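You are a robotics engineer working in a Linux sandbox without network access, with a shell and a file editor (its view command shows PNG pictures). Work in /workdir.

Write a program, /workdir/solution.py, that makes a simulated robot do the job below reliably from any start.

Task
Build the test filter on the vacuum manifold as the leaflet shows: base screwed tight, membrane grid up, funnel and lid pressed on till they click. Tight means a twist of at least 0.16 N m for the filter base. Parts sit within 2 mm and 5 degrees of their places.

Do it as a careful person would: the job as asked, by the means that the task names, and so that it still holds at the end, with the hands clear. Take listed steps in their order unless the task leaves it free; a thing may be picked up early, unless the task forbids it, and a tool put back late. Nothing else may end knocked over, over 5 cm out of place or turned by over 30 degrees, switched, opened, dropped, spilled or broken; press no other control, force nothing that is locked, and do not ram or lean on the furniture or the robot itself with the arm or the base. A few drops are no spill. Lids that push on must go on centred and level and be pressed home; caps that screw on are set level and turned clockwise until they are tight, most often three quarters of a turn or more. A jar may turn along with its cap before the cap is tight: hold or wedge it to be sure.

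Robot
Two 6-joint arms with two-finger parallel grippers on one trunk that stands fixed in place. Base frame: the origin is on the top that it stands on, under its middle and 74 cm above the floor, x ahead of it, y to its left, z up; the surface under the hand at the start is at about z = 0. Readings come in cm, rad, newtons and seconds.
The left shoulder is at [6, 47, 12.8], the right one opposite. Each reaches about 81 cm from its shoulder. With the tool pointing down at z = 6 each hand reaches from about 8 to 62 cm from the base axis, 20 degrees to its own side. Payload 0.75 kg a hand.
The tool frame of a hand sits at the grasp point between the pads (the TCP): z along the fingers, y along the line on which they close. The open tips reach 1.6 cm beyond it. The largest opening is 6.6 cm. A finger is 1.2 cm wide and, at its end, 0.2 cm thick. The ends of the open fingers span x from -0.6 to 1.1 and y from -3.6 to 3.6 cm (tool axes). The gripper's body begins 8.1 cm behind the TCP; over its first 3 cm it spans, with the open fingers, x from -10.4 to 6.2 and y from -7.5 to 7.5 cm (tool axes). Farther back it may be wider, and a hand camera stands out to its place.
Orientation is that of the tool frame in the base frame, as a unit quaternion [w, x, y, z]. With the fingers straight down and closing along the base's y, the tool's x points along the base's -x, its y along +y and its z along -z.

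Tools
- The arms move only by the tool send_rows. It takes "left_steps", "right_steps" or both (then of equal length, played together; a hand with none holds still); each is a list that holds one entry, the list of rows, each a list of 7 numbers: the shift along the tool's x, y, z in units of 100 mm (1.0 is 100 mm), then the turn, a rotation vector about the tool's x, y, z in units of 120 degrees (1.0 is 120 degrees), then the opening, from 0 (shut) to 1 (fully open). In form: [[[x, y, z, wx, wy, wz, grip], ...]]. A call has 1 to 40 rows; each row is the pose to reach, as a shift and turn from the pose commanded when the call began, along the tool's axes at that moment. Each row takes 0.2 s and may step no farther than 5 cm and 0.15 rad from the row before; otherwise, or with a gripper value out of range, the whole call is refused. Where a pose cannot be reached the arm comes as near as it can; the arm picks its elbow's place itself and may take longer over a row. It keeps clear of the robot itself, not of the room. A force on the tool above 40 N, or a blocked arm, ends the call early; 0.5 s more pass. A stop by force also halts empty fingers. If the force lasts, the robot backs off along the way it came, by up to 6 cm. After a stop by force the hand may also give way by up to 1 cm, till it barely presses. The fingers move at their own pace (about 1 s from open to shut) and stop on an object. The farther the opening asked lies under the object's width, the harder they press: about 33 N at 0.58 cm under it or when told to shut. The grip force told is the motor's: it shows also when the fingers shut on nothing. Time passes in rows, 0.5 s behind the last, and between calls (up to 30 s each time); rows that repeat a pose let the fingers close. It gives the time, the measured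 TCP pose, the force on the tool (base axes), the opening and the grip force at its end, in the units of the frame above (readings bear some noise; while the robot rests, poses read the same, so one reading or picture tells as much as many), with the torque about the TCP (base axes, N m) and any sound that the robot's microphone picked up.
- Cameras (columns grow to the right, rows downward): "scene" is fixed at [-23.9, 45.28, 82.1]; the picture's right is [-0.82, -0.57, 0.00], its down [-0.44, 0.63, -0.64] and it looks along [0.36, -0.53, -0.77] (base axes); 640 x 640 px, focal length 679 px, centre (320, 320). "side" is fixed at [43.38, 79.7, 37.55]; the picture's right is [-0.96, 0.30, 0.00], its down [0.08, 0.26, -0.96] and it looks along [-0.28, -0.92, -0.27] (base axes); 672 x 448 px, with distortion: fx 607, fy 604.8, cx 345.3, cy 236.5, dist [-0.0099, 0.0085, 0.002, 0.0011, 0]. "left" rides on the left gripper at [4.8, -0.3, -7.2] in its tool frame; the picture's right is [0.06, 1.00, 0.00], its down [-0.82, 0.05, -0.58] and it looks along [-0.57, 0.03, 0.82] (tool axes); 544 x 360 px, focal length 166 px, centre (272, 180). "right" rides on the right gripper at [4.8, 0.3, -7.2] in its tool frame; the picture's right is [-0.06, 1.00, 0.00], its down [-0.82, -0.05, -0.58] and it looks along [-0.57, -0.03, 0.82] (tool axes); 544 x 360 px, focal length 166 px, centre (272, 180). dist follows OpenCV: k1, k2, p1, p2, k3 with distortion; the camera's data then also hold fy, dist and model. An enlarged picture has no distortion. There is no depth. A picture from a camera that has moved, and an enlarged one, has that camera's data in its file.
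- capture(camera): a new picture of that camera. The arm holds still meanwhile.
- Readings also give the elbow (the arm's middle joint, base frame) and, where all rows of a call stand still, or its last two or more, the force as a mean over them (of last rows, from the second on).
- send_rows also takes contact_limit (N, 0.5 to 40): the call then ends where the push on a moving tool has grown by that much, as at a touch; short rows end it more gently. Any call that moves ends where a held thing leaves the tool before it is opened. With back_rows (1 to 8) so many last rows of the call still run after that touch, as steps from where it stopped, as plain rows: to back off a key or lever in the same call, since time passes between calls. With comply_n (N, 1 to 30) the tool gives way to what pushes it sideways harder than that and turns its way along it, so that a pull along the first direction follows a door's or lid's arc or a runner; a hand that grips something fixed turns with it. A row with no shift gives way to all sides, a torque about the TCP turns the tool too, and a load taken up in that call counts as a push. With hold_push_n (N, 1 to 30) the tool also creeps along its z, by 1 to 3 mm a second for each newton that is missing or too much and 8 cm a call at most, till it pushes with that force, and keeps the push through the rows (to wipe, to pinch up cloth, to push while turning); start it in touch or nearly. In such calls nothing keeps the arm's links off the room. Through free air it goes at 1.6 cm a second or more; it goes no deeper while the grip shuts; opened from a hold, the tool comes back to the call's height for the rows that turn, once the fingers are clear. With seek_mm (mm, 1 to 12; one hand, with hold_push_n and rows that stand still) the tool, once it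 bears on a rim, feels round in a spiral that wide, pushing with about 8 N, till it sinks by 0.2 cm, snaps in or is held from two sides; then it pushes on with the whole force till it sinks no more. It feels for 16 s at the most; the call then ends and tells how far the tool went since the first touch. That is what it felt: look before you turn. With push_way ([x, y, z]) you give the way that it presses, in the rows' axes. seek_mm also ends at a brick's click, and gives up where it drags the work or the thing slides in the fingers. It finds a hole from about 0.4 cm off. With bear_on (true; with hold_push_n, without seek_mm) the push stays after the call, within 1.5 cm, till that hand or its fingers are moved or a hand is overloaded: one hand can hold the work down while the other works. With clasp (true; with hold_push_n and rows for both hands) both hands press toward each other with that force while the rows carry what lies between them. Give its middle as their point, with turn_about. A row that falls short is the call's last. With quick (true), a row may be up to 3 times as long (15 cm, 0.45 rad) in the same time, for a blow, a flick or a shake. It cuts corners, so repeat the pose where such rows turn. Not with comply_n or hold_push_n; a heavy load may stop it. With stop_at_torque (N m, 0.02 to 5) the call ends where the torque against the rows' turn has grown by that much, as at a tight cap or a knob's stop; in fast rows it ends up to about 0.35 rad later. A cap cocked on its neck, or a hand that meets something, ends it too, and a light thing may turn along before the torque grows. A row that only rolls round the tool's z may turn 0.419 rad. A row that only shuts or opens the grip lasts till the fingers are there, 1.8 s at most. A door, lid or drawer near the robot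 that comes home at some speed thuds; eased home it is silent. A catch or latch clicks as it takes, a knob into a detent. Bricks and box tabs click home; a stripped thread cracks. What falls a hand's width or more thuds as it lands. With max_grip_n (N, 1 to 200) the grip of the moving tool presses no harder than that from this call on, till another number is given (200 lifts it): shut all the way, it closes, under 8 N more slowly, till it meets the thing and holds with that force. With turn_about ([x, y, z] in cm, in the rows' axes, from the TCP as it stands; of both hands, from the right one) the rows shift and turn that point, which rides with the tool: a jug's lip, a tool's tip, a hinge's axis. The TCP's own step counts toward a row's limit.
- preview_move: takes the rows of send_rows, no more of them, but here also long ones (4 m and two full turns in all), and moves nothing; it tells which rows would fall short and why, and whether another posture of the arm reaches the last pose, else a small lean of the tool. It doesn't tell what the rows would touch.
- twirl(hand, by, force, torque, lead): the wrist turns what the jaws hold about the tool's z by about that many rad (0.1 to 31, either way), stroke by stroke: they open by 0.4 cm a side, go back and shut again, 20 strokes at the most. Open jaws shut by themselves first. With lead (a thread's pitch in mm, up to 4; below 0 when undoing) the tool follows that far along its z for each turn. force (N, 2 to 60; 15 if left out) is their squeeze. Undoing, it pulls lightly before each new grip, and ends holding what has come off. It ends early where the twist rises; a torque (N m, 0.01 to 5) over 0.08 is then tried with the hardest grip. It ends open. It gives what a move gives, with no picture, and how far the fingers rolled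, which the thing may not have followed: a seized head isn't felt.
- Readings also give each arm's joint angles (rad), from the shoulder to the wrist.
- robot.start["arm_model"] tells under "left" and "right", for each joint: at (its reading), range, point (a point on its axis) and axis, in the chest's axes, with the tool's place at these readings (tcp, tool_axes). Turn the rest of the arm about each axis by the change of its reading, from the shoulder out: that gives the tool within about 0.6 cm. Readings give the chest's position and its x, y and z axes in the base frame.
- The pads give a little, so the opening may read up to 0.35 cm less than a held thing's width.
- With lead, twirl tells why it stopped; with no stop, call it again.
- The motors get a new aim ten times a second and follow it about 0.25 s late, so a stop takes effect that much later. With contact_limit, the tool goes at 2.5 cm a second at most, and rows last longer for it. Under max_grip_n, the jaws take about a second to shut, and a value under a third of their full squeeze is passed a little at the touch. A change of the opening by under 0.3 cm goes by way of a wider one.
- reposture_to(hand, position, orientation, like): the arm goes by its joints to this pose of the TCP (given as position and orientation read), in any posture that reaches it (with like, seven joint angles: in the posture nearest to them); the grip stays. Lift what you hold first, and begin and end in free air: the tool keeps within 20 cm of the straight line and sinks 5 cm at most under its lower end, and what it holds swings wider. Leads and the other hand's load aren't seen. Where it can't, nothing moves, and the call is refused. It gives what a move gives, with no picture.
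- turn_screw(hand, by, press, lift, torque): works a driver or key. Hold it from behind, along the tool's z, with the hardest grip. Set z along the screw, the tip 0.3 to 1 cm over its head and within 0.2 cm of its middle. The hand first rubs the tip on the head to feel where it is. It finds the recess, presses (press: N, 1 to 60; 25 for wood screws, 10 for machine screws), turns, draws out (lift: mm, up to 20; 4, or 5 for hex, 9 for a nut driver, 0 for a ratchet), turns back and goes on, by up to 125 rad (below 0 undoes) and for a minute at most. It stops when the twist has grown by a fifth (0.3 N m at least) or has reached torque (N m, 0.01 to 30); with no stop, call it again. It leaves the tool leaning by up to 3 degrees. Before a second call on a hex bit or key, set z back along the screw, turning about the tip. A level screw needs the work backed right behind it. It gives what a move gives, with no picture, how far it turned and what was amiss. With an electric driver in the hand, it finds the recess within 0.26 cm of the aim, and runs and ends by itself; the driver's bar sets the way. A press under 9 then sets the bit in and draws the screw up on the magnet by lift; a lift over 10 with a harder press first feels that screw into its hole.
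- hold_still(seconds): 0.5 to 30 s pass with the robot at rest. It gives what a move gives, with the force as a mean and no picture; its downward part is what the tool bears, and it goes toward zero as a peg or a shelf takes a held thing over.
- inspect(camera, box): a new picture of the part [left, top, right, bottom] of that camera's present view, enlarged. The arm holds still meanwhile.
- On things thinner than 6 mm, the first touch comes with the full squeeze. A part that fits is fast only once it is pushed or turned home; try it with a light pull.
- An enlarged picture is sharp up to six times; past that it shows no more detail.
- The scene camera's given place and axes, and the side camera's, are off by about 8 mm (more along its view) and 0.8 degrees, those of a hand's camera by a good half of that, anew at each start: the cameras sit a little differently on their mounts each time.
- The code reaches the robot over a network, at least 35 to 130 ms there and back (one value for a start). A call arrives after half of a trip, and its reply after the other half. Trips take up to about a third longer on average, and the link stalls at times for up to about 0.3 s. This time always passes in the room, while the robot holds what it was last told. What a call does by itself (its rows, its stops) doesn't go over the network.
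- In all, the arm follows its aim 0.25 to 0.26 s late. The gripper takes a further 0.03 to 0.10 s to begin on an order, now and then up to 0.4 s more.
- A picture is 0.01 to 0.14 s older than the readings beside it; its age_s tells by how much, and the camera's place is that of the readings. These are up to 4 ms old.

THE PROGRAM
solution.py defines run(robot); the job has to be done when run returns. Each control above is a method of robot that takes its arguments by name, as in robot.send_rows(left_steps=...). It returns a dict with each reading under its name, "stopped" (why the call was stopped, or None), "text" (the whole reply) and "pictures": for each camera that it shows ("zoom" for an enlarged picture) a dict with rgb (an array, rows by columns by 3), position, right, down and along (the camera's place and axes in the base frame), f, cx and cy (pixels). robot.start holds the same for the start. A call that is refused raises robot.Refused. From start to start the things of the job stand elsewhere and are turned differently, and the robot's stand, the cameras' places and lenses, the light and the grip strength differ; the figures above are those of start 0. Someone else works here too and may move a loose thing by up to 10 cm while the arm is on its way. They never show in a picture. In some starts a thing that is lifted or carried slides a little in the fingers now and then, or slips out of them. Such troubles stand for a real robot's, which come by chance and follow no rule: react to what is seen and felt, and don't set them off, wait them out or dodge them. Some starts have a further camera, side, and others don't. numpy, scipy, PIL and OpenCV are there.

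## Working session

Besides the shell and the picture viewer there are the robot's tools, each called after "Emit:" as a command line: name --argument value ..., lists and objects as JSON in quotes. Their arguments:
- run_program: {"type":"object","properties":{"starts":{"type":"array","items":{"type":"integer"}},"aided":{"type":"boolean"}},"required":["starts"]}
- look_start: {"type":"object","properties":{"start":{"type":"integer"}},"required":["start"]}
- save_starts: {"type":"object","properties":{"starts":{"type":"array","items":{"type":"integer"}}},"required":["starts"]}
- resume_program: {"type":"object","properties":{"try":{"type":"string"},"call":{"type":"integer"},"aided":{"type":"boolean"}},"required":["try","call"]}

Start 0 reads:
time: 0.0
left_position: [32.93, 13.17, 24.89]
left_orientation: [-0.004, 0.0, 1.0, 0.005]
left_ft_force: [0.3, 0.5, -0.8]
left_ft_torque: [0.01, 0.03, -0.01]
left_width: 6.6
left_grip_force: 0.1
left_joint angles: [0.899, 0.276, 0.0, 1.134, 0.0, 1.744, 0.897]
left_elbow: [14.55, 35.94, 40.03]
right_position: [32.1, -14.93, 24.87]
right_orientation: [-0.004, -0.001, 1.0, -0.004]
right_ft_force: [1.5, 0.5, -1.0]
right_ft_torque: [0.0, -0.07, -0.01]
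right_width: 6.6
right_grip_force: 0.0
right_joint angles: [0.888, 0.202, 0.0, 1.239, 0.002, 1.712, 0.885]
right_elbow: [13.54, -37.94, 41.13]
chest position: [-0.0, 0.0, 12.8]
chest axes: [[1.0, 0.0, 0.0], [0.0, 1.0, 0.0], [0.0, 0.0, 1.0]]
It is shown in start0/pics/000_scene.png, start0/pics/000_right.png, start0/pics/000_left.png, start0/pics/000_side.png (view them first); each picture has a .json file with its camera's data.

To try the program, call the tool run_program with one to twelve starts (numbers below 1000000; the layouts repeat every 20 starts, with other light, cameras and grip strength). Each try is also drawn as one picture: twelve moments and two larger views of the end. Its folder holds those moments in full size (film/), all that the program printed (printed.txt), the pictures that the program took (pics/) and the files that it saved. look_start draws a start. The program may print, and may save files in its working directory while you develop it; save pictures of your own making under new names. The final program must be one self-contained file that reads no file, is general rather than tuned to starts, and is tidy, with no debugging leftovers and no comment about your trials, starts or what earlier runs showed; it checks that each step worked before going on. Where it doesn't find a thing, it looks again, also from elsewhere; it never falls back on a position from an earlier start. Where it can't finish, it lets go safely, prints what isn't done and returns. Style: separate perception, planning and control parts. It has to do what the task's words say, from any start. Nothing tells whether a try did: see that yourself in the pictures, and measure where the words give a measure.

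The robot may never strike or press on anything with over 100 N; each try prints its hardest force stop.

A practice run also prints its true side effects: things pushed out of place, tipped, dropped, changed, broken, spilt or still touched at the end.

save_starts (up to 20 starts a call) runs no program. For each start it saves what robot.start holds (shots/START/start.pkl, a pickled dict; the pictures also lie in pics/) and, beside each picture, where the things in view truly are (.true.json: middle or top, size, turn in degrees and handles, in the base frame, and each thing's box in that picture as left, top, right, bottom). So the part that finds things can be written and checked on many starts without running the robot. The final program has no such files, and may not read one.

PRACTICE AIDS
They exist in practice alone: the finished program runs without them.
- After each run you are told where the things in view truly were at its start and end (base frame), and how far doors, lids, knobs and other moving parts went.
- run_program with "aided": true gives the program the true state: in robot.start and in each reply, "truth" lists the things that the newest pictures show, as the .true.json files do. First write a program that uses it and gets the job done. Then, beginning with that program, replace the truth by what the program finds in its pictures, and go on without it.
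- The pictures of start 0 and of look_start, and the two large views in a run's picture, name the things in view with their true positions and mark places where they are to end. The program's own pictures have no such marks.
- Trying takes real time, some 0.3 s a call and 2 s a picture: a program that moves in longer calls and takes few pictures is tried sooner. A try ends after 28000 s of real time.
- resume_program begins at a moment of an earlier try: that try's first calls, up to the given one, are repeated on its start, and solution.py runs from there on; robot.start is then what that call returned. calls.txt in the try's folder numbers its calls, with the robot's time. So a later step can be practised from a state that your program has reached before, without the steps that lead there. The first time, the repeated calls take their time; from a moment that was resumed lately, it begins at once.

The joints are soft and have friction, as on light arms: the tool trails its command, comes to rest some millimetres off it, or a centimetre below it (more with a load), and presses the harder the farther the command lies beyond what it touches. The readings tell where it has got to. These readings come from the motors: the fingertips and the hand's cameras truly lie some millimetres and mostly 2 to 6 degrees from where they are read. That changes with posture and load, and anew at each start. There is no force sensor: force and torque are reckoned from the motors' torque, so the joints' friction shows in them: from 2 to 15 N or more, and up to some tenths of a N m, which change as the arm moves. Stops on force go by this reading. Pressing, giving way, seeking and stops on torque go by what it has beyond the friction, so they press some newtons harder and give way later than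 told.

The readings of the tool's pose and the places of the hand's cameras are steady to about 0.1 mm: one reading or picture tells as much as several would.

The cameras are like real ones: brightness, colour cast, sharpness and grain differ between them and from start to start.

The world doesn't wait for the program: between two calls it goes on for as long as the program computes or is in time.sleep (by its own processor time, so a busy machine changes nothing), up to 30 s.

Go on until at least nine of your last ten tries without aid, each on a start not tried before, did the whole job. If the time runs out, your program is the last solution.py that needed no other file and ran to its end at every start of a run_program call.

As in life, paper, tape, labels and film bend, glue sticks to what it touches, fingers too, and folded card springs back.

```bash
cd /workdir; ls -laR . | head -50; cat start0/pics/*.json; nproc; free -g; python3 --version; pip list 2>/dev/null
```

```text
.:
total 16
drwxr-xr-x  4 agent agent 4096 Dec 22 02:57 .
drwxr-xr-x 22 root  root  4096 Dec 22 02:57 ..
drwxr-xr-x  2 agent agent 4096 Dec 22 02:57 pics
drwxr-xr-x  3 agent agent 4096 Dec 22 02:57 start0

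./pics:
total 8
drwxr-xr-x 2 agent agent 4096 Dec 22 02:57 .
drwxr-xr-x 4 agent agent 4096 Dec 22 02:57 ..

./start0:
total 12
drwxr-xr-x 3 agent agent 4096 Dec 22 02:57 .
drwxr-xr-x 4 agent agent 4096 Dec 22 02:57 ..
drwxr-xr-x 2 agent agent 4096 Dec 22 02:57 pics

./start0/pics:
total 1360
drwxr-xr-x 2 agent agent   4096 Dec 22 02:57 .
drwxr-xr-x 3 agent agent   4096 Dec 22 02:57 ..
-rw-r--r-- 1 agent agent    193 Jan  1  1970 000_left.json
-rw-r--r-- 1 agent agent 233828 Jan  1  1970 000_left.png
-rw-r--r-- 1 agent agent    197 Jan  1  1970 000_right.json
-rw-r--r-- 1 agent agent 223216 Jan  1  1970 000_right.png
-rw-r--r-- 1 agent agent    192 Jan  1  1970 000_scene.json
-rw-r--r-- 1 agent agent 531037 Jan  1  1970 000_scene.png
-rw-r--r-- 1 agent agent    270 Jan  1  1970 000_side.json
-rw-r--r-- 1 agent agent 368963 Jan  1  1970 000_side.png
{"position": [28.13, 12.76, 32.11], "right": [-0.06, 0.9981, 0.0113], "down": [0.8204, 0.0428, 0.5702], "along": [0.5687, 0.0435, -0.8215], "f": 165.9, "cx": 272.0, "cy": 180.0, "age_s": 0.023}{"position": [27.35, -14.43, 32.21], "right": [0.0574, 0.9983, -0.0088], "down": [0.8213, -0.0423, 0.569], "along": [0.5676, -0.0399, -0.8223], "f": 165.9, "cx": 272.0, "cy": 180.0, "age_s": 0.039}{"position": [-23.9, 45.28, 82.1], "right": [-0.8237, -0.567, 0.0], "down": [-0.436, 0.6335, -0.6392], "along": [0.3624, -0.5266, -0.769], "f": 679.4, "cx": 320.0, "cy": 320.0, "age_s": 0.063}{"position": [43.38, 79.7, 37.55], "right": [-0.9553, 0.2956, 0.0], "down": [0.0797, 0.2576, -0.963], "along": [-0.2846, -0.9199, -0.2696], "f": 607.0, "cx": 345.3, "cy": 236.5, "fy": 604.8, "dist": [-0.0099, 0.0085, 0.002, 0.0011, 0], "model": "radial", "age_s": 0.114}2
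               total        used        free      shared  buff/cache   available
Mem:               3           0           3           0           0           3
Swap:              0           0           0
Python 3.13.15
```

View /workdir/start0/pics/000_scene.png

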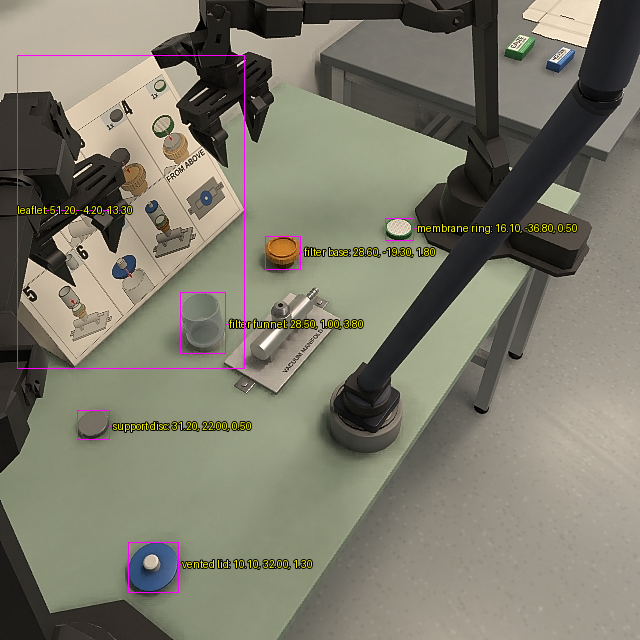

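View /workdir/start0/pics/000_right.png

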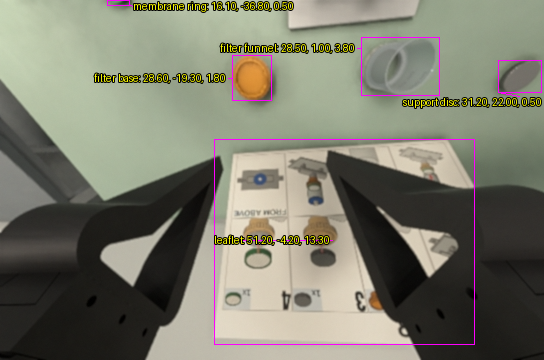

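View /workdir/start0/pics/000_left.png

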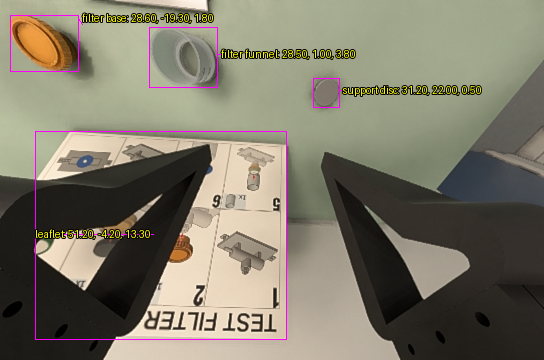

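View /workdir/start0/pics/000_side.png

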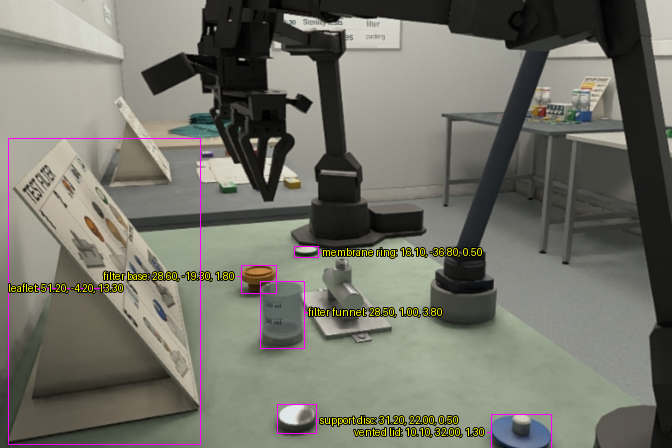

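Emit:
save_starts --starts '[0,1,2,3,4,5,6,7,8,9,10,11,12,13,14,15,16,17,18,19]'

```text
shots/0: start.pkl, pics/000_scene.true.json, pics/000_right.true.json, pics/000_left.true.json, pics/000_side.true.json
shots/1: start.pkl, pics/000_scene.true.json, pics/000_right.true.json, pics/000_left.true.json, pics/000_side.true.json
shots/2: start.pkl, pics/000_scene.true.json, pics/000_right.true.json, pics/000_left.true.json, pics/000_side.true.json
shots/3: start.pkl, pics/000_scene.true.json, pics/000_right.true.json, pics/000_left.true.json, pics/000_side.true.json
shots/4: start.pkl, pics/000_scene.true.json, pics/000_right.true.json, pics/000_left.true.json, pics/000_side.true.json
shots/5: start.pkl, pics/000_scene.true.json, pics/000_right.true.json, pics/000_left.true.json, pics/000_side.true.json
shots/6: start.pkl, pics/000_scene.true.json, pics/000_right.true.json, pics/000_left.true.json, pics/000_side.true.json
shots/7: start.pkl, pics/000_scene.true.json, pics/000_right.true.json, pics/000_left.true.json, pics/000_side.true.json
shots/8: start.pkl, pics/000_scene.true.json, pics/000_right.true.json, pics/000_left.true.json, pics/000_side.true.json
shots/9: start.pkl, pics/000_scene.true.json, pics/000_right.true.json, pics/000_left.true.json, pics/000_side.true.json
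shots/10: start.pkl, pics/000_scene.true.json, pics/000_right.true.json, pics/000_left.true.json, pics/000_side.true.json
shots/11: start.pkl, pics/000_scene.true.json, pics/000_right.true.json, pics/000_left.true.json, pics/000_side.true.json
shots/12: start.pkl, pics/000_scene.true.json, pics/000_right.true.json, pics/000_left.true.json, pics/000_side.true.json
shots/13: start.pkl, pics/000_scene.true.json, pics/000_right.true.json, pics/000_left.true.json, pics/000_side.true.json
shots/14: start.pkl, pics/000_scene.true.json, pics/000_right.true.json, pics/000_left.true.json, pics/000_side.true.json
shots/15: start.pkl, pics/000_scene.true.json, pics/000_right.true.json, pics/000_left.true.json, pics/000_side.true.json
shots/16: start.pkl, pics/000_scene.true.json, pics/000_right.true.json, pics/000_left.true.json, pics/000_side.true.json
shots/17: start.pkl, pics/000_scene.true.json, pics/000_right.true.json, pics/000_left.true.json, pics/000_side.true.json
shots/18: start.pkl, pics/000_scene.true.json, pics/000_right.true.json, pics/000_left.true.json, pics/000_side.true.json
shots/19: start.pkl, pics/000_scene.true.json, pics/000_right.true.json, pics/000_left.true.json, pics/000_side.true.json
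```

```bash
cd /workdir; ls -R shots | head -40; python3 -c "
import numpy, scipy, cv2, PIL; print(numpy.__version__, scipy.__version__, cv2.__version__, PIL.__version__)
import matplotlib; print(matplotlib.__version__)"
```

```text
shots:
0
1
10
11
12
13
14
15
16
17
18
19
2
3
4
5
6
7
8
9

shots/0:
pics
start.pkl

shots/0/pics:
000_left.json
000_left.png
000_left.true.json
000_right.json
000_right.png
000_right.true.json
000_scene.json
000_scene.png
000_scene.true.json
000_side.json
000_side.png
000_side.true.json

2.3.5 1.16.1 4.12.0 12.3.0Traceback (most recent call last):
  File "<string>", line 3, in <module>
    import matplotlib; print(matplotlib.__version__)
    ^^^^^^^^^^^^^^^^^
ModuleNotFoundError: No module named 'matplotlib'
```

```bash
cd /workdir; cat shots/0/pics/000_scene.true.json; echo; cat shots/0/pics/000_side.true.json; echo; python3 -c "
import pickle
s=pickle.load(open('shots/0/start.pkl','rb'))
for k,v in s.items():
    if k=='pictures':
        for c,p in v.items(): print(c,{a:(b if a!='rgb' else b.shape) for a,b in p.items()})
    else: print(k,':',v)
"
```

```text
{"time_s": 0.0, "things": [{"name": "support disc", "centre": [31.2, 22.0, 0.5], "size": [4.2, 4.2, 1.0], "yaw": 89.0, "tilt": 0, "foot_top_z": [0.0, 1.0], "box": [77, 410, 109, 439]}, {"name": "membrane ring", "centre": [16.1, -36.8, 0.5], "size": [4.9, 4.9, 1.0], "yaw": -167.0, "tilt": 0, "foot_top_z": [0.0, 1.0], "box": [385, 218, 413, 240]}, {"name": "filter base", "centre": [28.6, -19.3, 1.8], "size": [5.8, 5.8, 3.6], "yaw": 140.0, "tilt": 0, "foot_top_z": [0.0, 3.6], "box": [265, 236, 300, 269]}, {"name": "filter funnel", "centre": [28.5, 1.0, 3.8], "size": [5.8, 5.8, 7.5], "yaw": 145.0, "tilt": 0, "foot_top_z": [0.0, 7.5], "box": [180, 292, 225, 353]}, {"name": "vented lid",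 "centre": [10.1, 32.0, 1.3], "size": [5.9, 5.9, 2.6], "yaw": 159.0, "tilt": 0, "foot_top_z": [0.0, 2.6], "box": [128, 542, 178, 592]}, {"name": "leaflet", "centre": [51.2, -4.2, 13.3], "size": [42.0, 19.3, 26.5], "yaw": -89.0, "tilt": 0, "foot_top_z": [0.0, 26.5], "box": [17, 55, 244, 368]}]}
{"time_s": 0.0, "things": [{"name": "support disc", "centre": [31.2, 22.0, 0.5], "size": [4.2, 4.2, 1.0], "yaw": 89.0, "tilt": 0, "foot_top_z": [0.0, 1.0], "box": [277, 404, 316, 433]}, {"name": "membrane ring", "centre": [16.1, -36.8, 0.5], "size": [4.9, 4.9, 1.0], "yaw": -167.0, "tilt": 0, "foot_top_z": [0.0, 1.0], "box": [294, 246, 318, 257]}, {"name": "filter base", "centre": [28.6, -19.3, 1.8], "size": [5.8, 5.8, 3.6], "yaw": 140.0, "tilt": 0, "foot_top_z": [0.0, 3.6], "box": [241, 265, 276, 293]}, {"name": "filter funnel", "centre": [28.5, 1.0, 3.8], "size": [5.8, 5.8, 7.5], "yaw": 145.0, "tilt": 0, "foot_top_z": [0.0, 7.5], "box": [260, 281, 304, 348]}, {"name": "vented lid", "centre": [10.1, 32.0, 1.3], "size": [5.9, 5.9, 2.6], "yaw": 159.0, "tilt": 0, "foot_top_z": [0.0, 2.6], "box": [491, 414, 551, 454]}, {"name": "leaflet", "centre": [51.2, -4.2, 13.3], "size": [42.0, 19.3, 26.5], "yaw": -89.0, "tilt": 0, "foot_top_z": [0.0, 26.5], "box": [8, 138, 200, 444]}]}
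stopped : None
text : time: 0.0
left_position: [32.93, 13.17, 24.89]
left_orientation: [-0.004, 0.0, 1.0, 0.005]
left_ft_force: [0.3, 0.5, -0.8]
left_ft_torque: [0.01, 0.03, -0.01]
left_width: 6.6
left_grip_force: 0.1
left_joint angles: [0.899, 0.276, 0.0, 1.134, 0.0, 1.744, 0.897]
left_elbow: [14.55, 35.94, 40.03]
right_position: [32.1, -14.93, 24.87]
right_orientation: [-0.004, -0.001, 1.0, -0.004]
right_ft_force: [1.5, 0.5, -1.0]
right_ft_torque: [0.0, -0.07, -0.01]
right_width: 6.6
right_grip_force: 0.0
right_joint angles: [0.888, 0.202, 0.0, 1.239, 0.002, 1.712, 0.885]
right_elbow: [13.54, -37.94, 41.13]
chest position: [-0.0, 0.0, 12.8]
chest axes: [[1.0, 0.0, 0.0], [0.0, 1.0, 0.0], [0.0, 0.0, 1.0]]
time : 0.0
left_position : [32.93, 13.17, 24.89]
left_orientation : [-0.004, 0.0, 1.0, 0.005]
left_ft_force : [0.3, 0.5, -0.8]
left_ft_torque : [0.01, 0.03, -0.01]
left_width : 6.6
left_grip_force : 0.1
left_joint angles : [0.899, 0.276, 0.0, 1.134, 0.0, 1.744, 0.897]
left_elbow : [14.55, 35.94, 40.03]
right_position : [32.1, -14.93, 24.87]
right_orientation : [-0.004, -0.001, 1.0, -0.004]
right_ft_force : [1.5, 0.5, -1.0]
right_ft_torque : [0.0, -0.07, -0.01]
right_width : 6.6
right_grip_force : 0.0
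right_joint angles : [0.888, 0.202, 0.0, 1.239, 0.002, 1.712, 0.885]
right_elbow : [13.54, -37.94, 41.13]
chest position : [-0.0, 0.0, 12.8]
chest axes : [[1.0, 0.0, 0.0], [0.0, 1.0, 0.0], [0.0, 0.0, 1.0]]
scene {'position': array([-23.9 ,  45.28,  82.1 ]), 'right': array([-0.8237, -0.567 ,  0.    ]), 'down': array([-0.436 ,  0.6335, -0.6392]), 'along': array([ 0.3624, -0.5266, -0.769 ]), 'f': 679.4, 'cx': 320.0, 'cy': 320.0, 'age_s': 0.063, 'rgb': (640, 640, 3)}
right {'position': array([ 27.35, -14.43,  32.21]), 'right': array([ 0.0574,  0.9983, -0.0088]), 'down': array([ 0.8213, -0.0423,  0.569 ]), 'along': array([ 0.5676, -0.0399, -0.8223]), 'f': 165.9, 'cx': 272.0, 'cy': 180.0, 'age_s': 0.039, 'rgb': (360, 544, 3)}
left {'position': array([28.13, 12.76, 32.11]), 'right': array([-0.06  ,  0.9981,  0.0113]), 'down': array([0.8204, 0.0428, 0.5702]), 'along': array([ 0.5687,  0.0435, -0.8215]), 'f': 165.9, 'cx': 272.0, 'cy': 180.0, 'age_s': 0.023, 'rgb': (360, 544, 3)}
side {'position': array([43.38, 79.7 , 37.55]), 'right': array([-0.9553,  0.2956,  0.    ]), 'down': array([ 0.0797,  0.2576, -0.963 ]), 'along': array([-0.2846, -0.9199, -0.2696]), 'f': 607.0, 'cx': 345.3, 'cy': 236.5, 'fy': 604.8, 'dist': array([-0.0099,  0.0085,  0.002 ,  0.0011,  0.    ]), 'model': 'radial', 'age_s': 0.114, 'rgb': (448, 672, 3)}
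arm_model : {'left': {'at': [0.89884, 0.27489, 0.0, 1.13499, -0.00052, 1.74428, 0.89727], 'range': [[-3.05433, 3.05433], [-1.81514, 1.22173], [0.0, 0.0], [0.03491, 3.10669], [-3.05433, 3.05433], [-1.8326, 2.19911], [-3.05433, 3.05433]], 'point': [[6.0, 47.0, -4.8], [6.0, 47.0, 0.0], [6.0, 47.0, 0.0], [14.64, 36.14, 27.26], [26.93, 20.69, 30.47], [33.07, 12.97, 32.07], [33.0, 13.07, 21.59]], 'axis': [[0.0, 0.0, -1.0], [0.7826, 0.6226, 0.0], [0.0, 0.0, 0.0], [0.7826, 0.6226, 0.0], [-0.6145, 0.7724, -0.1602], [0.7825, 0.6226, 0.0005], [0.0074, -0.0101, 0.9999]], 'slides': [False, False, False, False, False, False, False], 'tcp': [32.93, 13.17, 12.09], 'tool_axes': [[-1.0, 0.0006, 0.0066], [0.0007, 0.9999, 0.0101], [-0.0066, 0.0101, -0.9999]]}, 'right': {'at': [0.8875, 0.20193, 0.0, 1.23971, 0.00105, 1.71234, 0.88523], 'range': [[-3.05433, 3.05433], [-1.81514, 1.22173], [0.0, 0.0], [0.03491, 3.10669], [-3.05433, 3.05433], [-1.8326, 2.19911], [-3.05433, 3.05433]], 'point': [[6.0, -47.0, -4.8], [6.0, -47.0, 0.0], [6.0, -47.0, 0.0], [13.48, -37.81, 28.2], [26.0, -22.43, 30.77], [32.26, -14.74, 32.06], [32.17, -14.83, 21.59]], 'axis': [[0.0, 0.0, 1.0], [-0.7755, 0.6313, 0.0], [0.0, 0.0, 0.0], [-0.7755, 0.6313, 0.0], [0.6261, 0.7691, 0.1287], [-0.7756, 0.6312, 0.001], [-0.0087, -0.0091, -0.9999]], 'slides': [False, False, False, False, False, False, False], 'tcp': [32.1, -14.92, 12.09], 'tool_axes': [[-1.0, -0.0016, 0.0079], [-0.0017, 1.0, -0.0091], [-0.0079, -0.0091, -0.9999]]}}
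```

```bash
cd /workdir; mkdir -p tmp; python3 -c "
import cv2, numpy as np
for g in range(5):
    ims=[cv2.imread(f'shots/{i}/pics/000_scene.png') for i in range(g*4,g*4+4)]
    print([i.shape for i in ims])
    ims=[cv2.resize(i,(640,640)) for i in ims]
    cv2.imwrite(f'tmp/scenes{g}.png',np.vstack([np.hstack(ims[:2]),np.hstack(ims[2:])]))
"
```

```text
[(640, 640, 3), (640, 640, 3), (640, 640, 3), (640, 640, 3)]
[(640, 640, 3), (640, 640, 3), (640, 640, 3), (640, 640, 3)]
[(640, 640, 3), (640, 640, 3), (640, 640, 3), (640, 640, 3)]
[(640, 640, 3), (640, 640, 3), (640, 640, 3), (640, 640, 3)]
[(640, 640, 3), (640, 640, 3), (640, 640, 3), (640, 640, 3)]
```

View /workdir/tmp/scenes0.png

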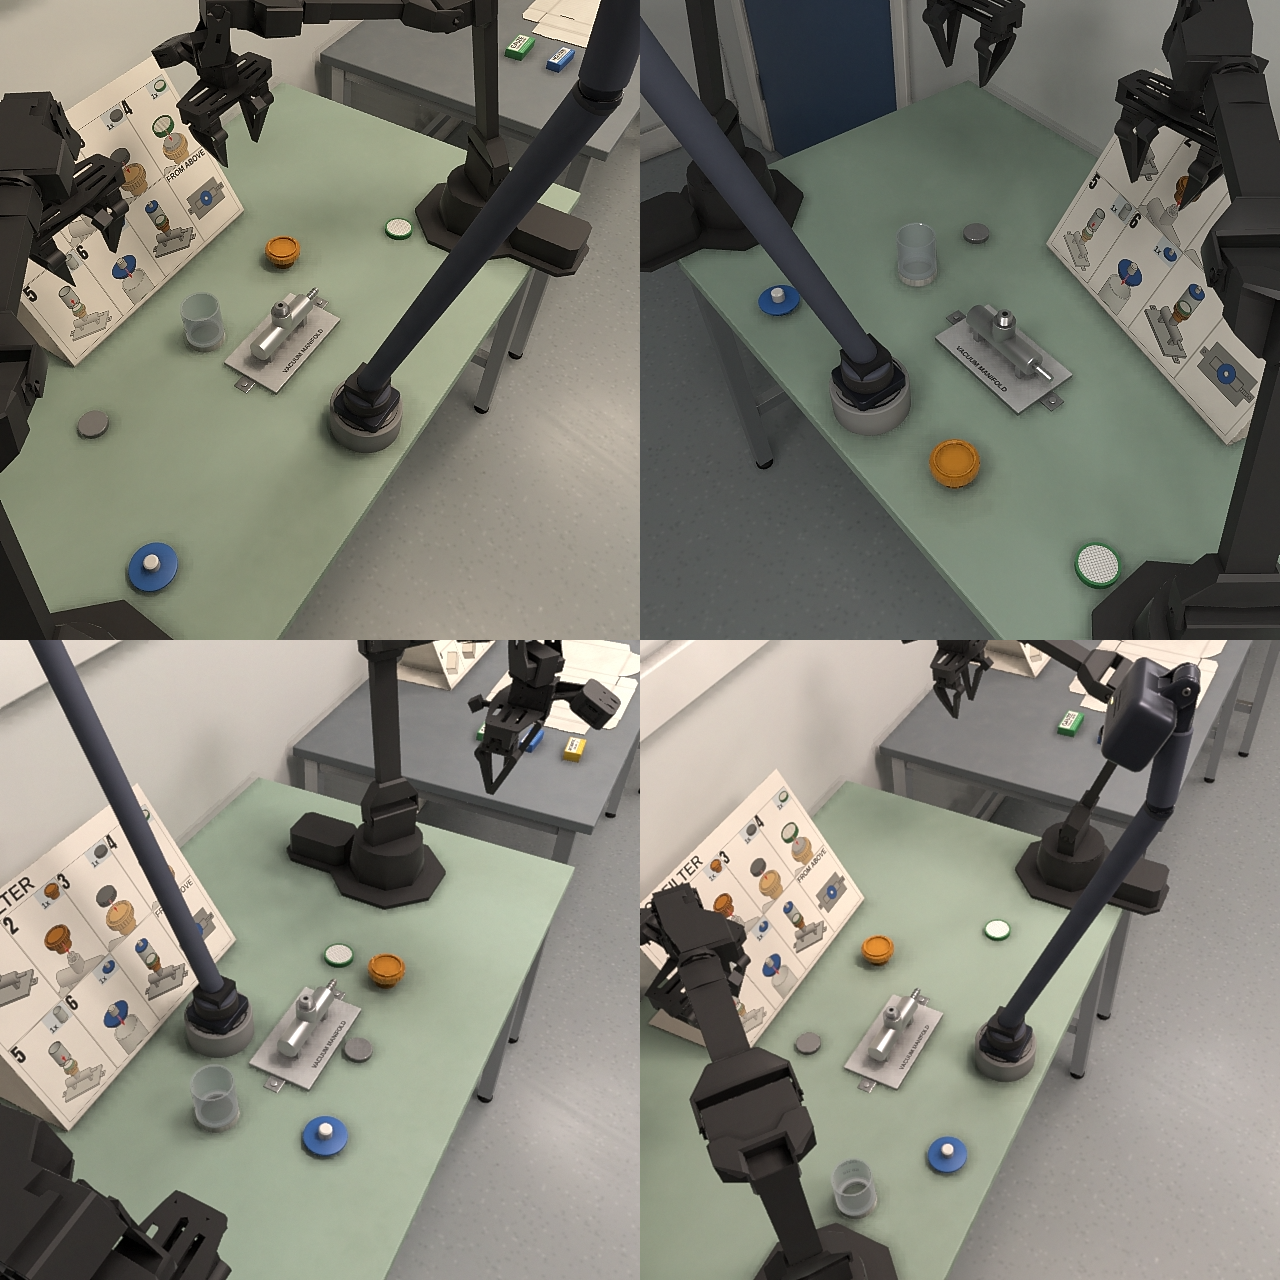

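View /workdir/tmp/scenes1.png

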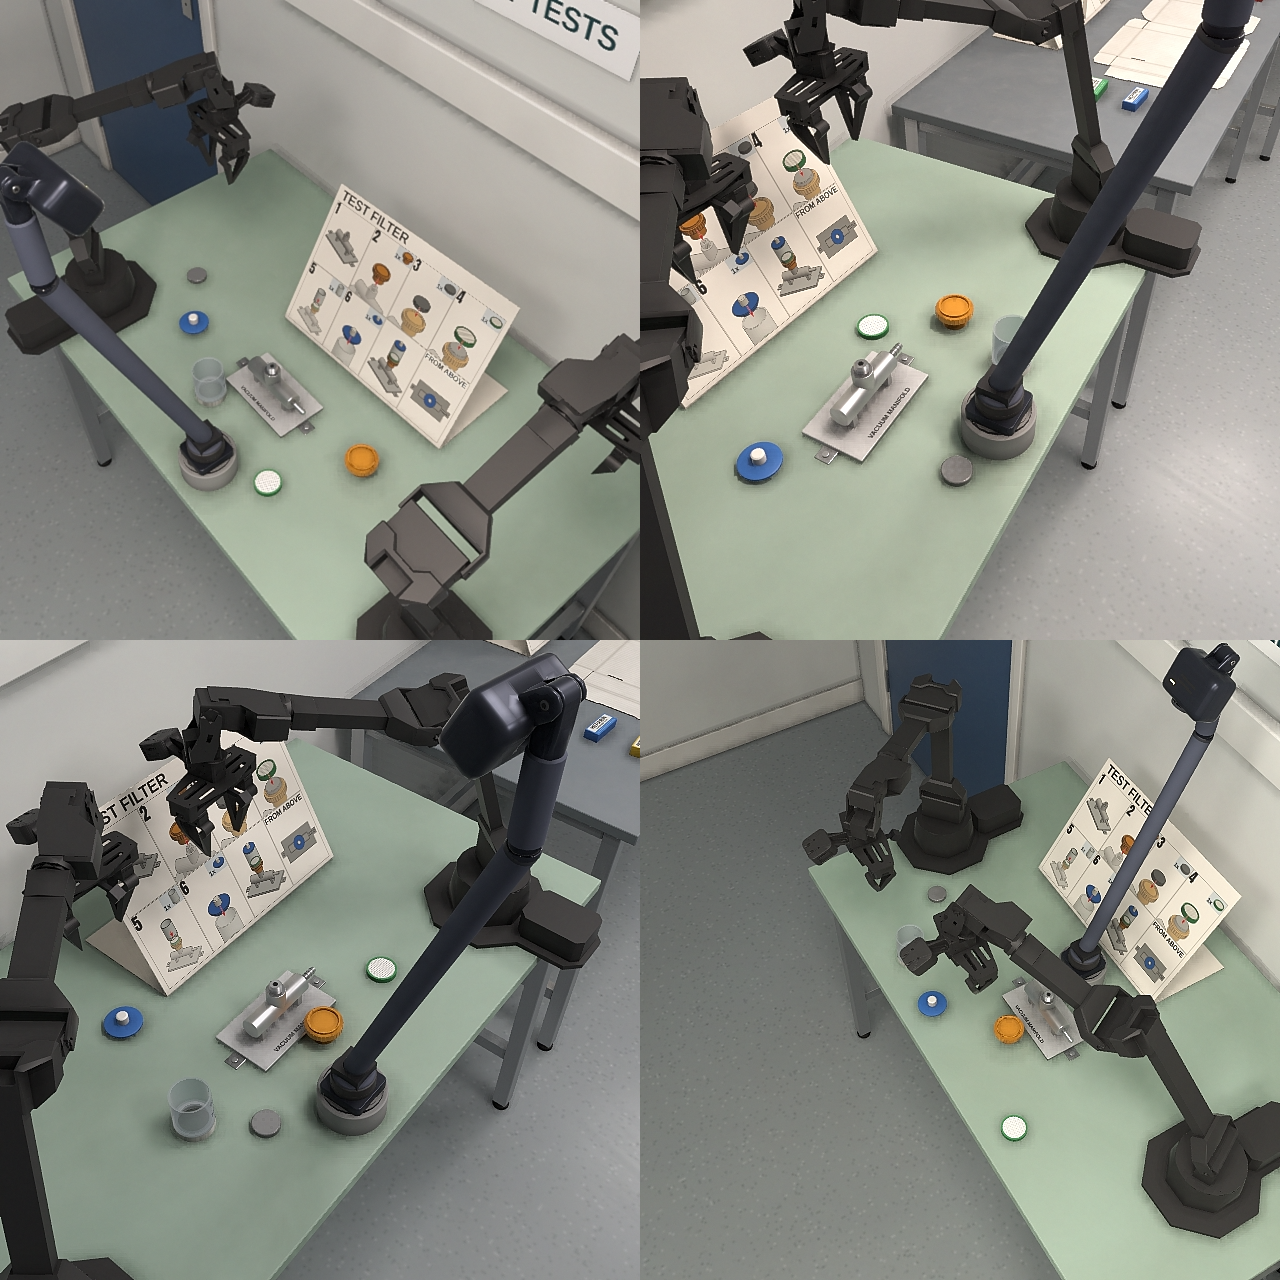

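```bash
cd /workdir; python3 -c "
import json,glob
for i in range(20):
    d={}
    for f in glob.glob(f'shots/{i}/pics/*.true.json'):
        for t in json.load(open(f))['things']:
            d.setdefault(t['name'],[t,[]])[1].append(f.split('_')[-1][:2])
    print(i)
    for k in sorted(d):
        t=d[k][0]; print('   ',k,t['centre'],t['size'],t['yaw'],t['tilt'],sorted(d[k][1]))
"
```

```text
0
    filter base [28.6, -19.3, 1.8] [5.8, 5.8, 3.6] 140.0 0 ['le', 'ri', 'sc', 'si']
    filter funnel [28.5, 1.0, 3.8] [5.8, 5.8, 7.5] 145.0 0 ['le', 'ri', 'sc', 'si']
    leaflet [51.2, -4.2, 13.3] [42.0, 19.3, 26.5] -89.0 0 ['le', 'ri', 'sc', 'si']
    membrane ring [16.1, -36.8, 0.5] [4.9, 4.9, 1.0] -167.0 0 ['le', 'ri', 'sc', 'si']
    support disc [31.2, 22.0, 0.5] [4.2, 4.2, 1.0] 89.0 0 ['le', 'ri', 'sc', 'si']
    vented lid [10.1, 32.0, 1.3] [5.9, 5.9, 2.6] 159.0 0 ['le', 'ri', 'sc', 'si']
1
    filter base [1.5, -14.9, 1.8] [5.8, 5.8, 3.6] -6.0 0 ['le', 'ri', 'sc', 'si']
    filter funnel [19.5, 15.7, 3.8] [5.8, 5.8, 7.5] 66.0 0 ['le', 'ri', 'sc', 'si']
    leaflet [43.5, -14.8, 13.3] [42.0, 19.3, 26.5] -103.0 0 ['le', 'ri', 'sc', 'si']
    membrane ring [6.0, -33.7, 0.5] [4.9, 4.9, 1.0] -25.0 0 ['le', 'ri', 'sc', 'si']
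    support disc [32.0, 16.6, 0.5] [4.2, 4.2, 1.0] -159.0 0 ['le', 'ri', 'sc', 'si']
    vented lid [0.2, 23.3, 1.3] [5.9, 5.9, 2.6] -119.0 0 ['le', 'ri', 'sc', 'si']
2
    filter base [17.5, 21.3, 1.8] [5.8, 5.8, 3.6] 28.0 0 ['le', 'ri', 'sc', 'si']
    filter funnel [7.7, -12.4, 3.8] [5.8, 5.8, 7.5] -51.0 0 ['le', 'ri', 'sc', 'si']
    membrane ring [8.5, 22.5, 0.5] [4.9, 4.9, 1.0] 56.0 0 ['le', 'ri', 'sc', 'si']
    support disc [20.0, 6.1, 0.5] [4.2, 4.2, 1.0] 104.0 0 ['le', 'ri', 'sc', 'si']
    vented lid [22.4, -9.0, 1.3] [5.9, 5.9, 2.6] 22.0 0 ['le', 'ri', 'sc', 'si']
3
    filter base [29.6, -10.3, 1.8] [5.8, 5.8, 3.6] -116.0 0 ['le', 'ri', 'sc', 'si']
    filter funnel [9.5, 32.3, 3.8] [5.8, 5.8, 7.5] 40.0 0 ['le', 'ri', 'sc', 'si']
    leaflet [48.9, -1.4, 13.3] [42.0, 19.3, 26.5] -89.0 0 ['le', 'ri', 'sc', 'si']
    membrane ring [12.6, -25.7, 0.5] [4.9, 4.9, 1.0] 63.0 0 ['le', 'ri', 'sc', 'si']
    support disc [30.8, 11.8, 0.5] [4.2, 4.2, 1.0] 0.0 0 ['le', 'ri', 'sc', 'si']
    vented lid [0.6, 20.4, 1.3] [5.9, 5.9, 2.6] -17.0 0 ['le', 'ri', 'sc', 'si']
4
    filter base [20.1, -17.1, 1.8] [5.8, 5.8, 3.6] -146.0 0 ['le', 'ri', 'sc', 'si']
    filter funnel [9.1, 12.6, 3.8] [5.8, 5.8, 7.5] 50.0 0 ['le', 'ri', 'sc', 'si']
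    leaflet [41.8, -1.8, 13.3] [42.0, 19.3, 26.5] -88.0 0 ['le', 'ri', 'sc', 'si']
    membrane ring [5.7, -9.3, 0.5] [4.9, 4.9, 1.0] 128.0 0 ['le', 'ri', 'sc', 'si']
    support disc [24.1, 39.6, 0.5] [4.2, 4.2, 1.0] -73.0 0 ['le', 'ri', 'sc', 'si']
    vented lid [16.2, 28.8, 1.3] [5.9, 5.9, 2.6] 50.0 0 ['le', 'ri', 'sc', 'si']
5
    filter base [15.4, -15.4, 1.8] [5.8, 5.8, 3.6] 73.0 0 ['le', 'ri', 'sc', 'si']
    filter funnel [3.7, -11.6, 3.8] [5.8, 5.8, 7.5] -136.0 0 ['le', 'ri', 'sc', 'si']
    leaflet [47.2, -4.0, 13.3] [42.0, 19.3, 26.5] -96.0 0 ['le', 'ri', 'sc', 'si']
    membrane ring [25.8, -7.9, 0.5] [4.9, 4.9, 1.0] -130.0 0 ['le', 'ri', 'sc', 'si']
    support disc [1.5, 8.7, 0.5] [4.2, 4.2, 1.0] -96.0 0 ['le', 'ri', 'sc', 'si']
    vented lid [24.7, 19.8, 1.3] [5.9, 5.9, 2.6] 10.0 0 ['le', 'ri', 'sc', 'si']
6
    filter base [10.8, -7.4, 1.8] [5.8, 5.8, 3.6] 85.0 0 ['le', 'ri', 'sc', 'si']
    filter funnel [15.4, 16.0, 3.8] [5.8, 5.8, 7.5] -48.0 0 ['le', 'ri', 'sc', 'si']
    leaflet [43.6, -18.9, 13.3] [42.0, 19.3, 26.5] -91.0 0 ['le', 'ri', 'sc', 'si']
    membrane ring [11.3, -23.1, 0.5] [4.9, 4.9, 1.0] -93.0 0 ['le', 'ri', 'sc', 'si']
    support disc [7.4, 10.0, 0.5] [4.2, 4.2, 1.0] -177.0 0 ['le', 'ri', 'sc', 'si']
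    vented lid [35.7, 10.1, 1.3] [5.9, 5.9, 2.6] 85.0 0 ['le', 'ri', 'sc', 'si']
7
    filter base [20.6, 4.8, 1.8] [5.8, 5.8, 3.6] 36.0 0 ['le', 'ri', 'sc', 'si']
    filter funnel [28.2, -21.6, 3.8] [5.8, 5.8, 7.5] -65.0 0 ['le', 'ri', 'sc', 'si']
    membrane ring [30.1, 22.3, 0.5] [4.9, 4.9, 1.0] 76.0 0 ['le', 'ri', 'sc', 'si']
    support disc [15.5, -33.2, 0.5] [4.2, 4.2, 1.0] 70.0 0 ['le', 'ri', 'sc', 'si']
    vented lid [30.2, -8.8, 1.3] [5.9, 5.9, 2.6] 12.0 0 ['le', 'ri', 'sc', 'si']
8
    filter base [29.5, -31.5, 1.8] [5.8, 5.8, 3.6] -149.0 0 ['le', 'ri', 'sc', 'si']
    filter funnel [21.9, 22.3, 3.8] [5.8, 5.8, 7.5] 18.0 0 ['le', 'ri', 'sc', 'si']
    leaflet [39.1, 2.0, 13.3] [42.0, 19.3, 26.5] -88.0 0 ['le', 'ri', 'sc', 'si']
    membrane ring [18.5, -21.1, 0.5] [4.9, 4.9, 1.0] 75.0 0 ['le', 'ri', 'sc', 'si']
    support disc [7.1, -10.0, 0.5] [4.2, 4.2, 1.0] 51.0 0 ['le', 'ri', 'sc', 'si']
    vented lid [9.5, 14.9, 1.3] [5.9, 5.9, 2.6] -28.0 0 ['le', 'ri', 'sc', 'si']
9
    filter base [2.4, -29.6, 1.8] [5.8, 5.8, 3.6] -68.0 0 ['le', 'ri', 'sc', 'si']
    filter funnel [16.0, 29.9, 3.8] [5.8, 5.8, 7.5] 58.0 0 ['le', 'ri', 'sc', 'si']
    leaflet [42.8, -15.9, 13.3] [42.0, 19.3, 26.5] -90.0 0 ['le', 'ri', 'sc', 'si']
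    membrane ring [10.2, -17.2, 0.5] [4.9, 4.9, 1.0] 62.0 0 ['le', 'ri', 'sc', 'si']
    support disc [9.4, -5.5, 0.5] [4.2, 4.2, 1.0] -36.0 0 ['le', 'ri', 'sc', 'si']
    vented lid [9.9, 5.3, 1.3] [5.9, 5.9, 2.6] -101.0 0 ['le', 'ri', 'sc', 'si']
10
    filter base [3.1, -20.1, 1.8] [5.8, 5.8, 3.6] 33.0 0 ['le', 'ri', 'sc', 'si']
    filter funnel [20.9, 19.4, 3.8] [5.8, 5.8, 7.5] -125.0 0 ['le', 'ri', 'sc', 'si']
    leaflet [38.5, -11.5, 13.3] [42.0, 19.3, 26.5] -104.0 0 ['le', 'ri', 'sc', 'si']
    membrane ring [9.7, -0.1, 0.5] [4.9, 4.9, 1.0] 153.0 0 ['le', 'ri', 'sc', 'si']
    support disc [33.7, 19.5, 0.5] [4.2, 4.2, 1.0] -33.0 0 ['le', 'ri', 'sc', 'si']
    vented lid [10.7, 18.4, 1.3] [5.9, 5.9, 2.6] 45.0 0 ['le', 'ri', 'sc', 'si']
11
    filter base [33.1, -4.1, 1.8] [5.8, 5.8, 3.6] 162.0 0 ['le', 'ri', 'sc', 'si']
    filter funnel [3.4, 12.0, 3.8] [5.8, 5.8, 7.5] 160.0 0 ['le', 'ri', 'sc', 'si']
    leaflet [50.1, 8.3, 13.3] [42.0, 19.3, 26.5] -88.0 0 ['le', 'ri', 'sc', 'si']
    membrane ring [15.5, -18.4, 0.5] [4.9, 4.9, 1.0] -47.0 0 ['le', 'ri', 'sc', 'si']
    support disc [2.9, 24.9, 0.5] [4.2, 4.2, 1.0] -144.0 0 ['le', 'ri', 'sc', 'si']
    vented lid [17.8, 36.9, 1.3] [5.9, 5.9, 2.6] 104.0 0 ['le', 'ri', 'sc', 'si']
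12
    filter base [22.5, 13.5, 1.8] [5.8, 5.8, 3.6] 134.0 0 ['le', 'ri', 'sc', 'si']
    filter funnel [16.4, -8.6, 3.8] [5.8, 5.8, 7.5] 64.0 0 ['le', 'ri', 'sc', 'si']
    membrane ring [25.3, 23.0, 0.5] [4.9, 4.9, 1.0] -76.0 0 ['le', 'ri', 'sc', 'si']
    support disc [31.0, 9.1, 0.5] [4.2, 4.2, 1.0] 149.0 0 ['le', 'ri', 'sc', 'si']
    vented lid [14.3, -21.5, 1.3] [5.9, 5.9, 2.6] -28.0 0 ['le', 'ri', 'sc', 'si']
13
    filter base [14.0, -9.1, 1.8] [5.8, 5.8, 3.6] -40.0 0 ['le', 'ri', 'sc', 'si']
    filter funnel [26.6, 22.9, 3.8] [5.8, 5.8, 7.5] -30.0 0 ['le', 'ri', 'sc', 'si']
    membrane ring [28.8, 4.2, 0.5] [4.9, 4.9, 1.0] -121.0 0 ['le', 'ri', 'sc', 'si']
    support disc [7.8, 7.1, 0.5] [4.2, 4.2, 1.0] 143.0 0 ['le', 'ri', 'sc', 'si']
    vented lid [19.3, 41.7, 1.3] [5.9, 5.9, 2.6] -4.0 0 ['le', 'ri', 'sc', 'si']
14
    filter base [25.1, -23.9, 1.8] [5.8, 5.8, 3.6] -106.0 0 ['le', 'ri', 'sc', 'si']
    filter funnel [11.9, 24.0, 3.8] [5.8, 5.8, 7.5] -71.0 0 ['le', 'ri', 'sc', 'si']
    leaflet [46.3, -11.5, 13.3] [42.0, 19.3, 26.5] -87.0 0 ['le', 'ri', 'sc', 'si']
    membrane ring [18.9, -41.1, 0.5] [4.9, 4.9, 1.0] -3.0 0 ['le', 'ri', 'sc', 'si']
    support disc [10.3, 6.3, 0.5] [4.2, 4.2, 1.0] 103.0 0 ['le', 'ri', 'sc', 'si']
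    vented lid [22.7, 10.4, 1.3] [5.9, 5.9, 2.6] -148.0 0 ['le', 'ri', 'sc', 'si']
15
    filter base [17.2, -22.3, 1.8] [5.8, 5.8, 3.6] 120.0 0 ['le', 'ri', 'sc', 'si']
    filter funnel [0.5, 29.7, 3.8] [5.8, 5.8, 7.5] -40.0 0 ['le', 'ri', 'sc', 'si']
    leaflet [43.3, 6.9, 13.3] [42.0, 19.3, 26.5] -79.0 0 ['le', 'ri', 'sc', 'si']
    membrane ring [9.0, -8.5, 0.5] [4.9, 4.9, 1.0] -27.0 0 ['le', 'ri', 'sc', 'si']
    support disc [19.9, 12.5, 0.5] [4.2, 4.2, 1.0] 85.0 0 ['le', 'ri', 'sc', 'si']
    vented lid [8.9, 12.8, 1.3] [5.9, 5.9, 2.6] -94.0 0 ['le', 'ri', 'sc', 'si']
16
    filter base [26.9, -33.6, 1.8] [5.8, 5.8, 3.6] 145.0 0 ['le', 'ri', 'sc', 'si']
    filter funnel [7.0, -11.0, 3.8] [5.8, 5.8, 7.5] -91.0 0 ['le', 'ri', 'sc', 'si']
    leaflet [43.9, -14.9, 13.3] [42.0, 19.3, 26.5] -87.0 0 ['le', 'ri', 'sc', 'si']
    membrane ring [18.6, -24.2, 0.5] [4.9, 4.9, 1.0] 106.0 0 ['le', 'ri', 'sc', 'si']
    support disc [28.0, 10.9, 0.5] [4.2, 4.2, 1.0] 34.0 0 ['le', 'ri', 'sc', 'si']
    vented lid [11.2, 9.9, 1.3] [5.9, 5.9, 2.6] 48.0 0 ['le', 'ri', 'sc', 'si']
17
    filter base [4.7, 12.4, 1.8] [5.8, 5.8, 3.6] 89.0 0 ['le', 'ri', 'sc', 'si']
    filter funnel [20.2, -19.2, 3.8] [5.8, 5.8, 7.5] -136.0 0 ['le', 'ri', 'sc', 'si']
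    membrane ring [24.0, 13.5, 0.5] [4.9, 4.9, 1.0] -40.0 0 ['le', 'ri', 'sc', 'si']
    support disc [26.0, 5.1, 0.5] [4.2, 4.2, 1.0] -139.0 0 ['le', 'ri', 'sc', 'si']
    vented lid [20.2, -8.8, 1.3] [5.9, 5.9, 2.6] 90.0 0 ['le', 'ri', 'sc', 'si']
18
    filter base [2.3, -14.4, 1.8] [5.8, 5.8, 3.6] -175.0 0 ['le', 'ri', 'sc', 'si']
    filter funnel [13.9, 19.0, 3.8] [5.8, 5.8, 7.5] -79.0 0 ['le', 'ri', 'sc', 'si']
    leaflet [36.4, -1.8, 13.3] [42.0, 19.3, 26.5] -99.0 0 ['le', 'ri', 'sc', 'si']
    membrane ring [14.5, -35.0, 0.5] [4.9, 4.9, 1.0] -112.0 0 ['le', 'ri', 'sc', 'si']
    support disc [9.2, -0.7, 0.5] [4.2, 4.2, 1.0] 115.0 0 ['le', 'ri', 'sc', 'si']
    vented lid [35.8, 28.6, 1.3] [5.9, 5.9, 2.6] -179.0 0 ['le', 'ri', 'sc', 'si']
19
    filter base [15.3, 12.8, 1.8] [5.8, 5.8, 3.6] -94.0 0 ['le', 'ri', 'sc', 'si']
    filter funnel [23.4, -4.0, 3.8] [5.8, 5.8, 7.5] 62.0 0 ['le', 'ri', 'sc', 'si']
    membrane ring [24.3, 10.7, 0.5] [4.9, 4.9, 1.0] -101.0 0 ['le', 'ri', 'sc', 'si']
    support disc [5.0, -14.6, 0.5] [4.2, 4.2, 1.0] 107.0 0 ['le', 'ri', 'sc', 'si']
    vented lid [30.6, -34.7, 1.3] [5.9, 5.9, 2.6] 159.0 0 ['le', 'ri', 'sc', 'si']
```

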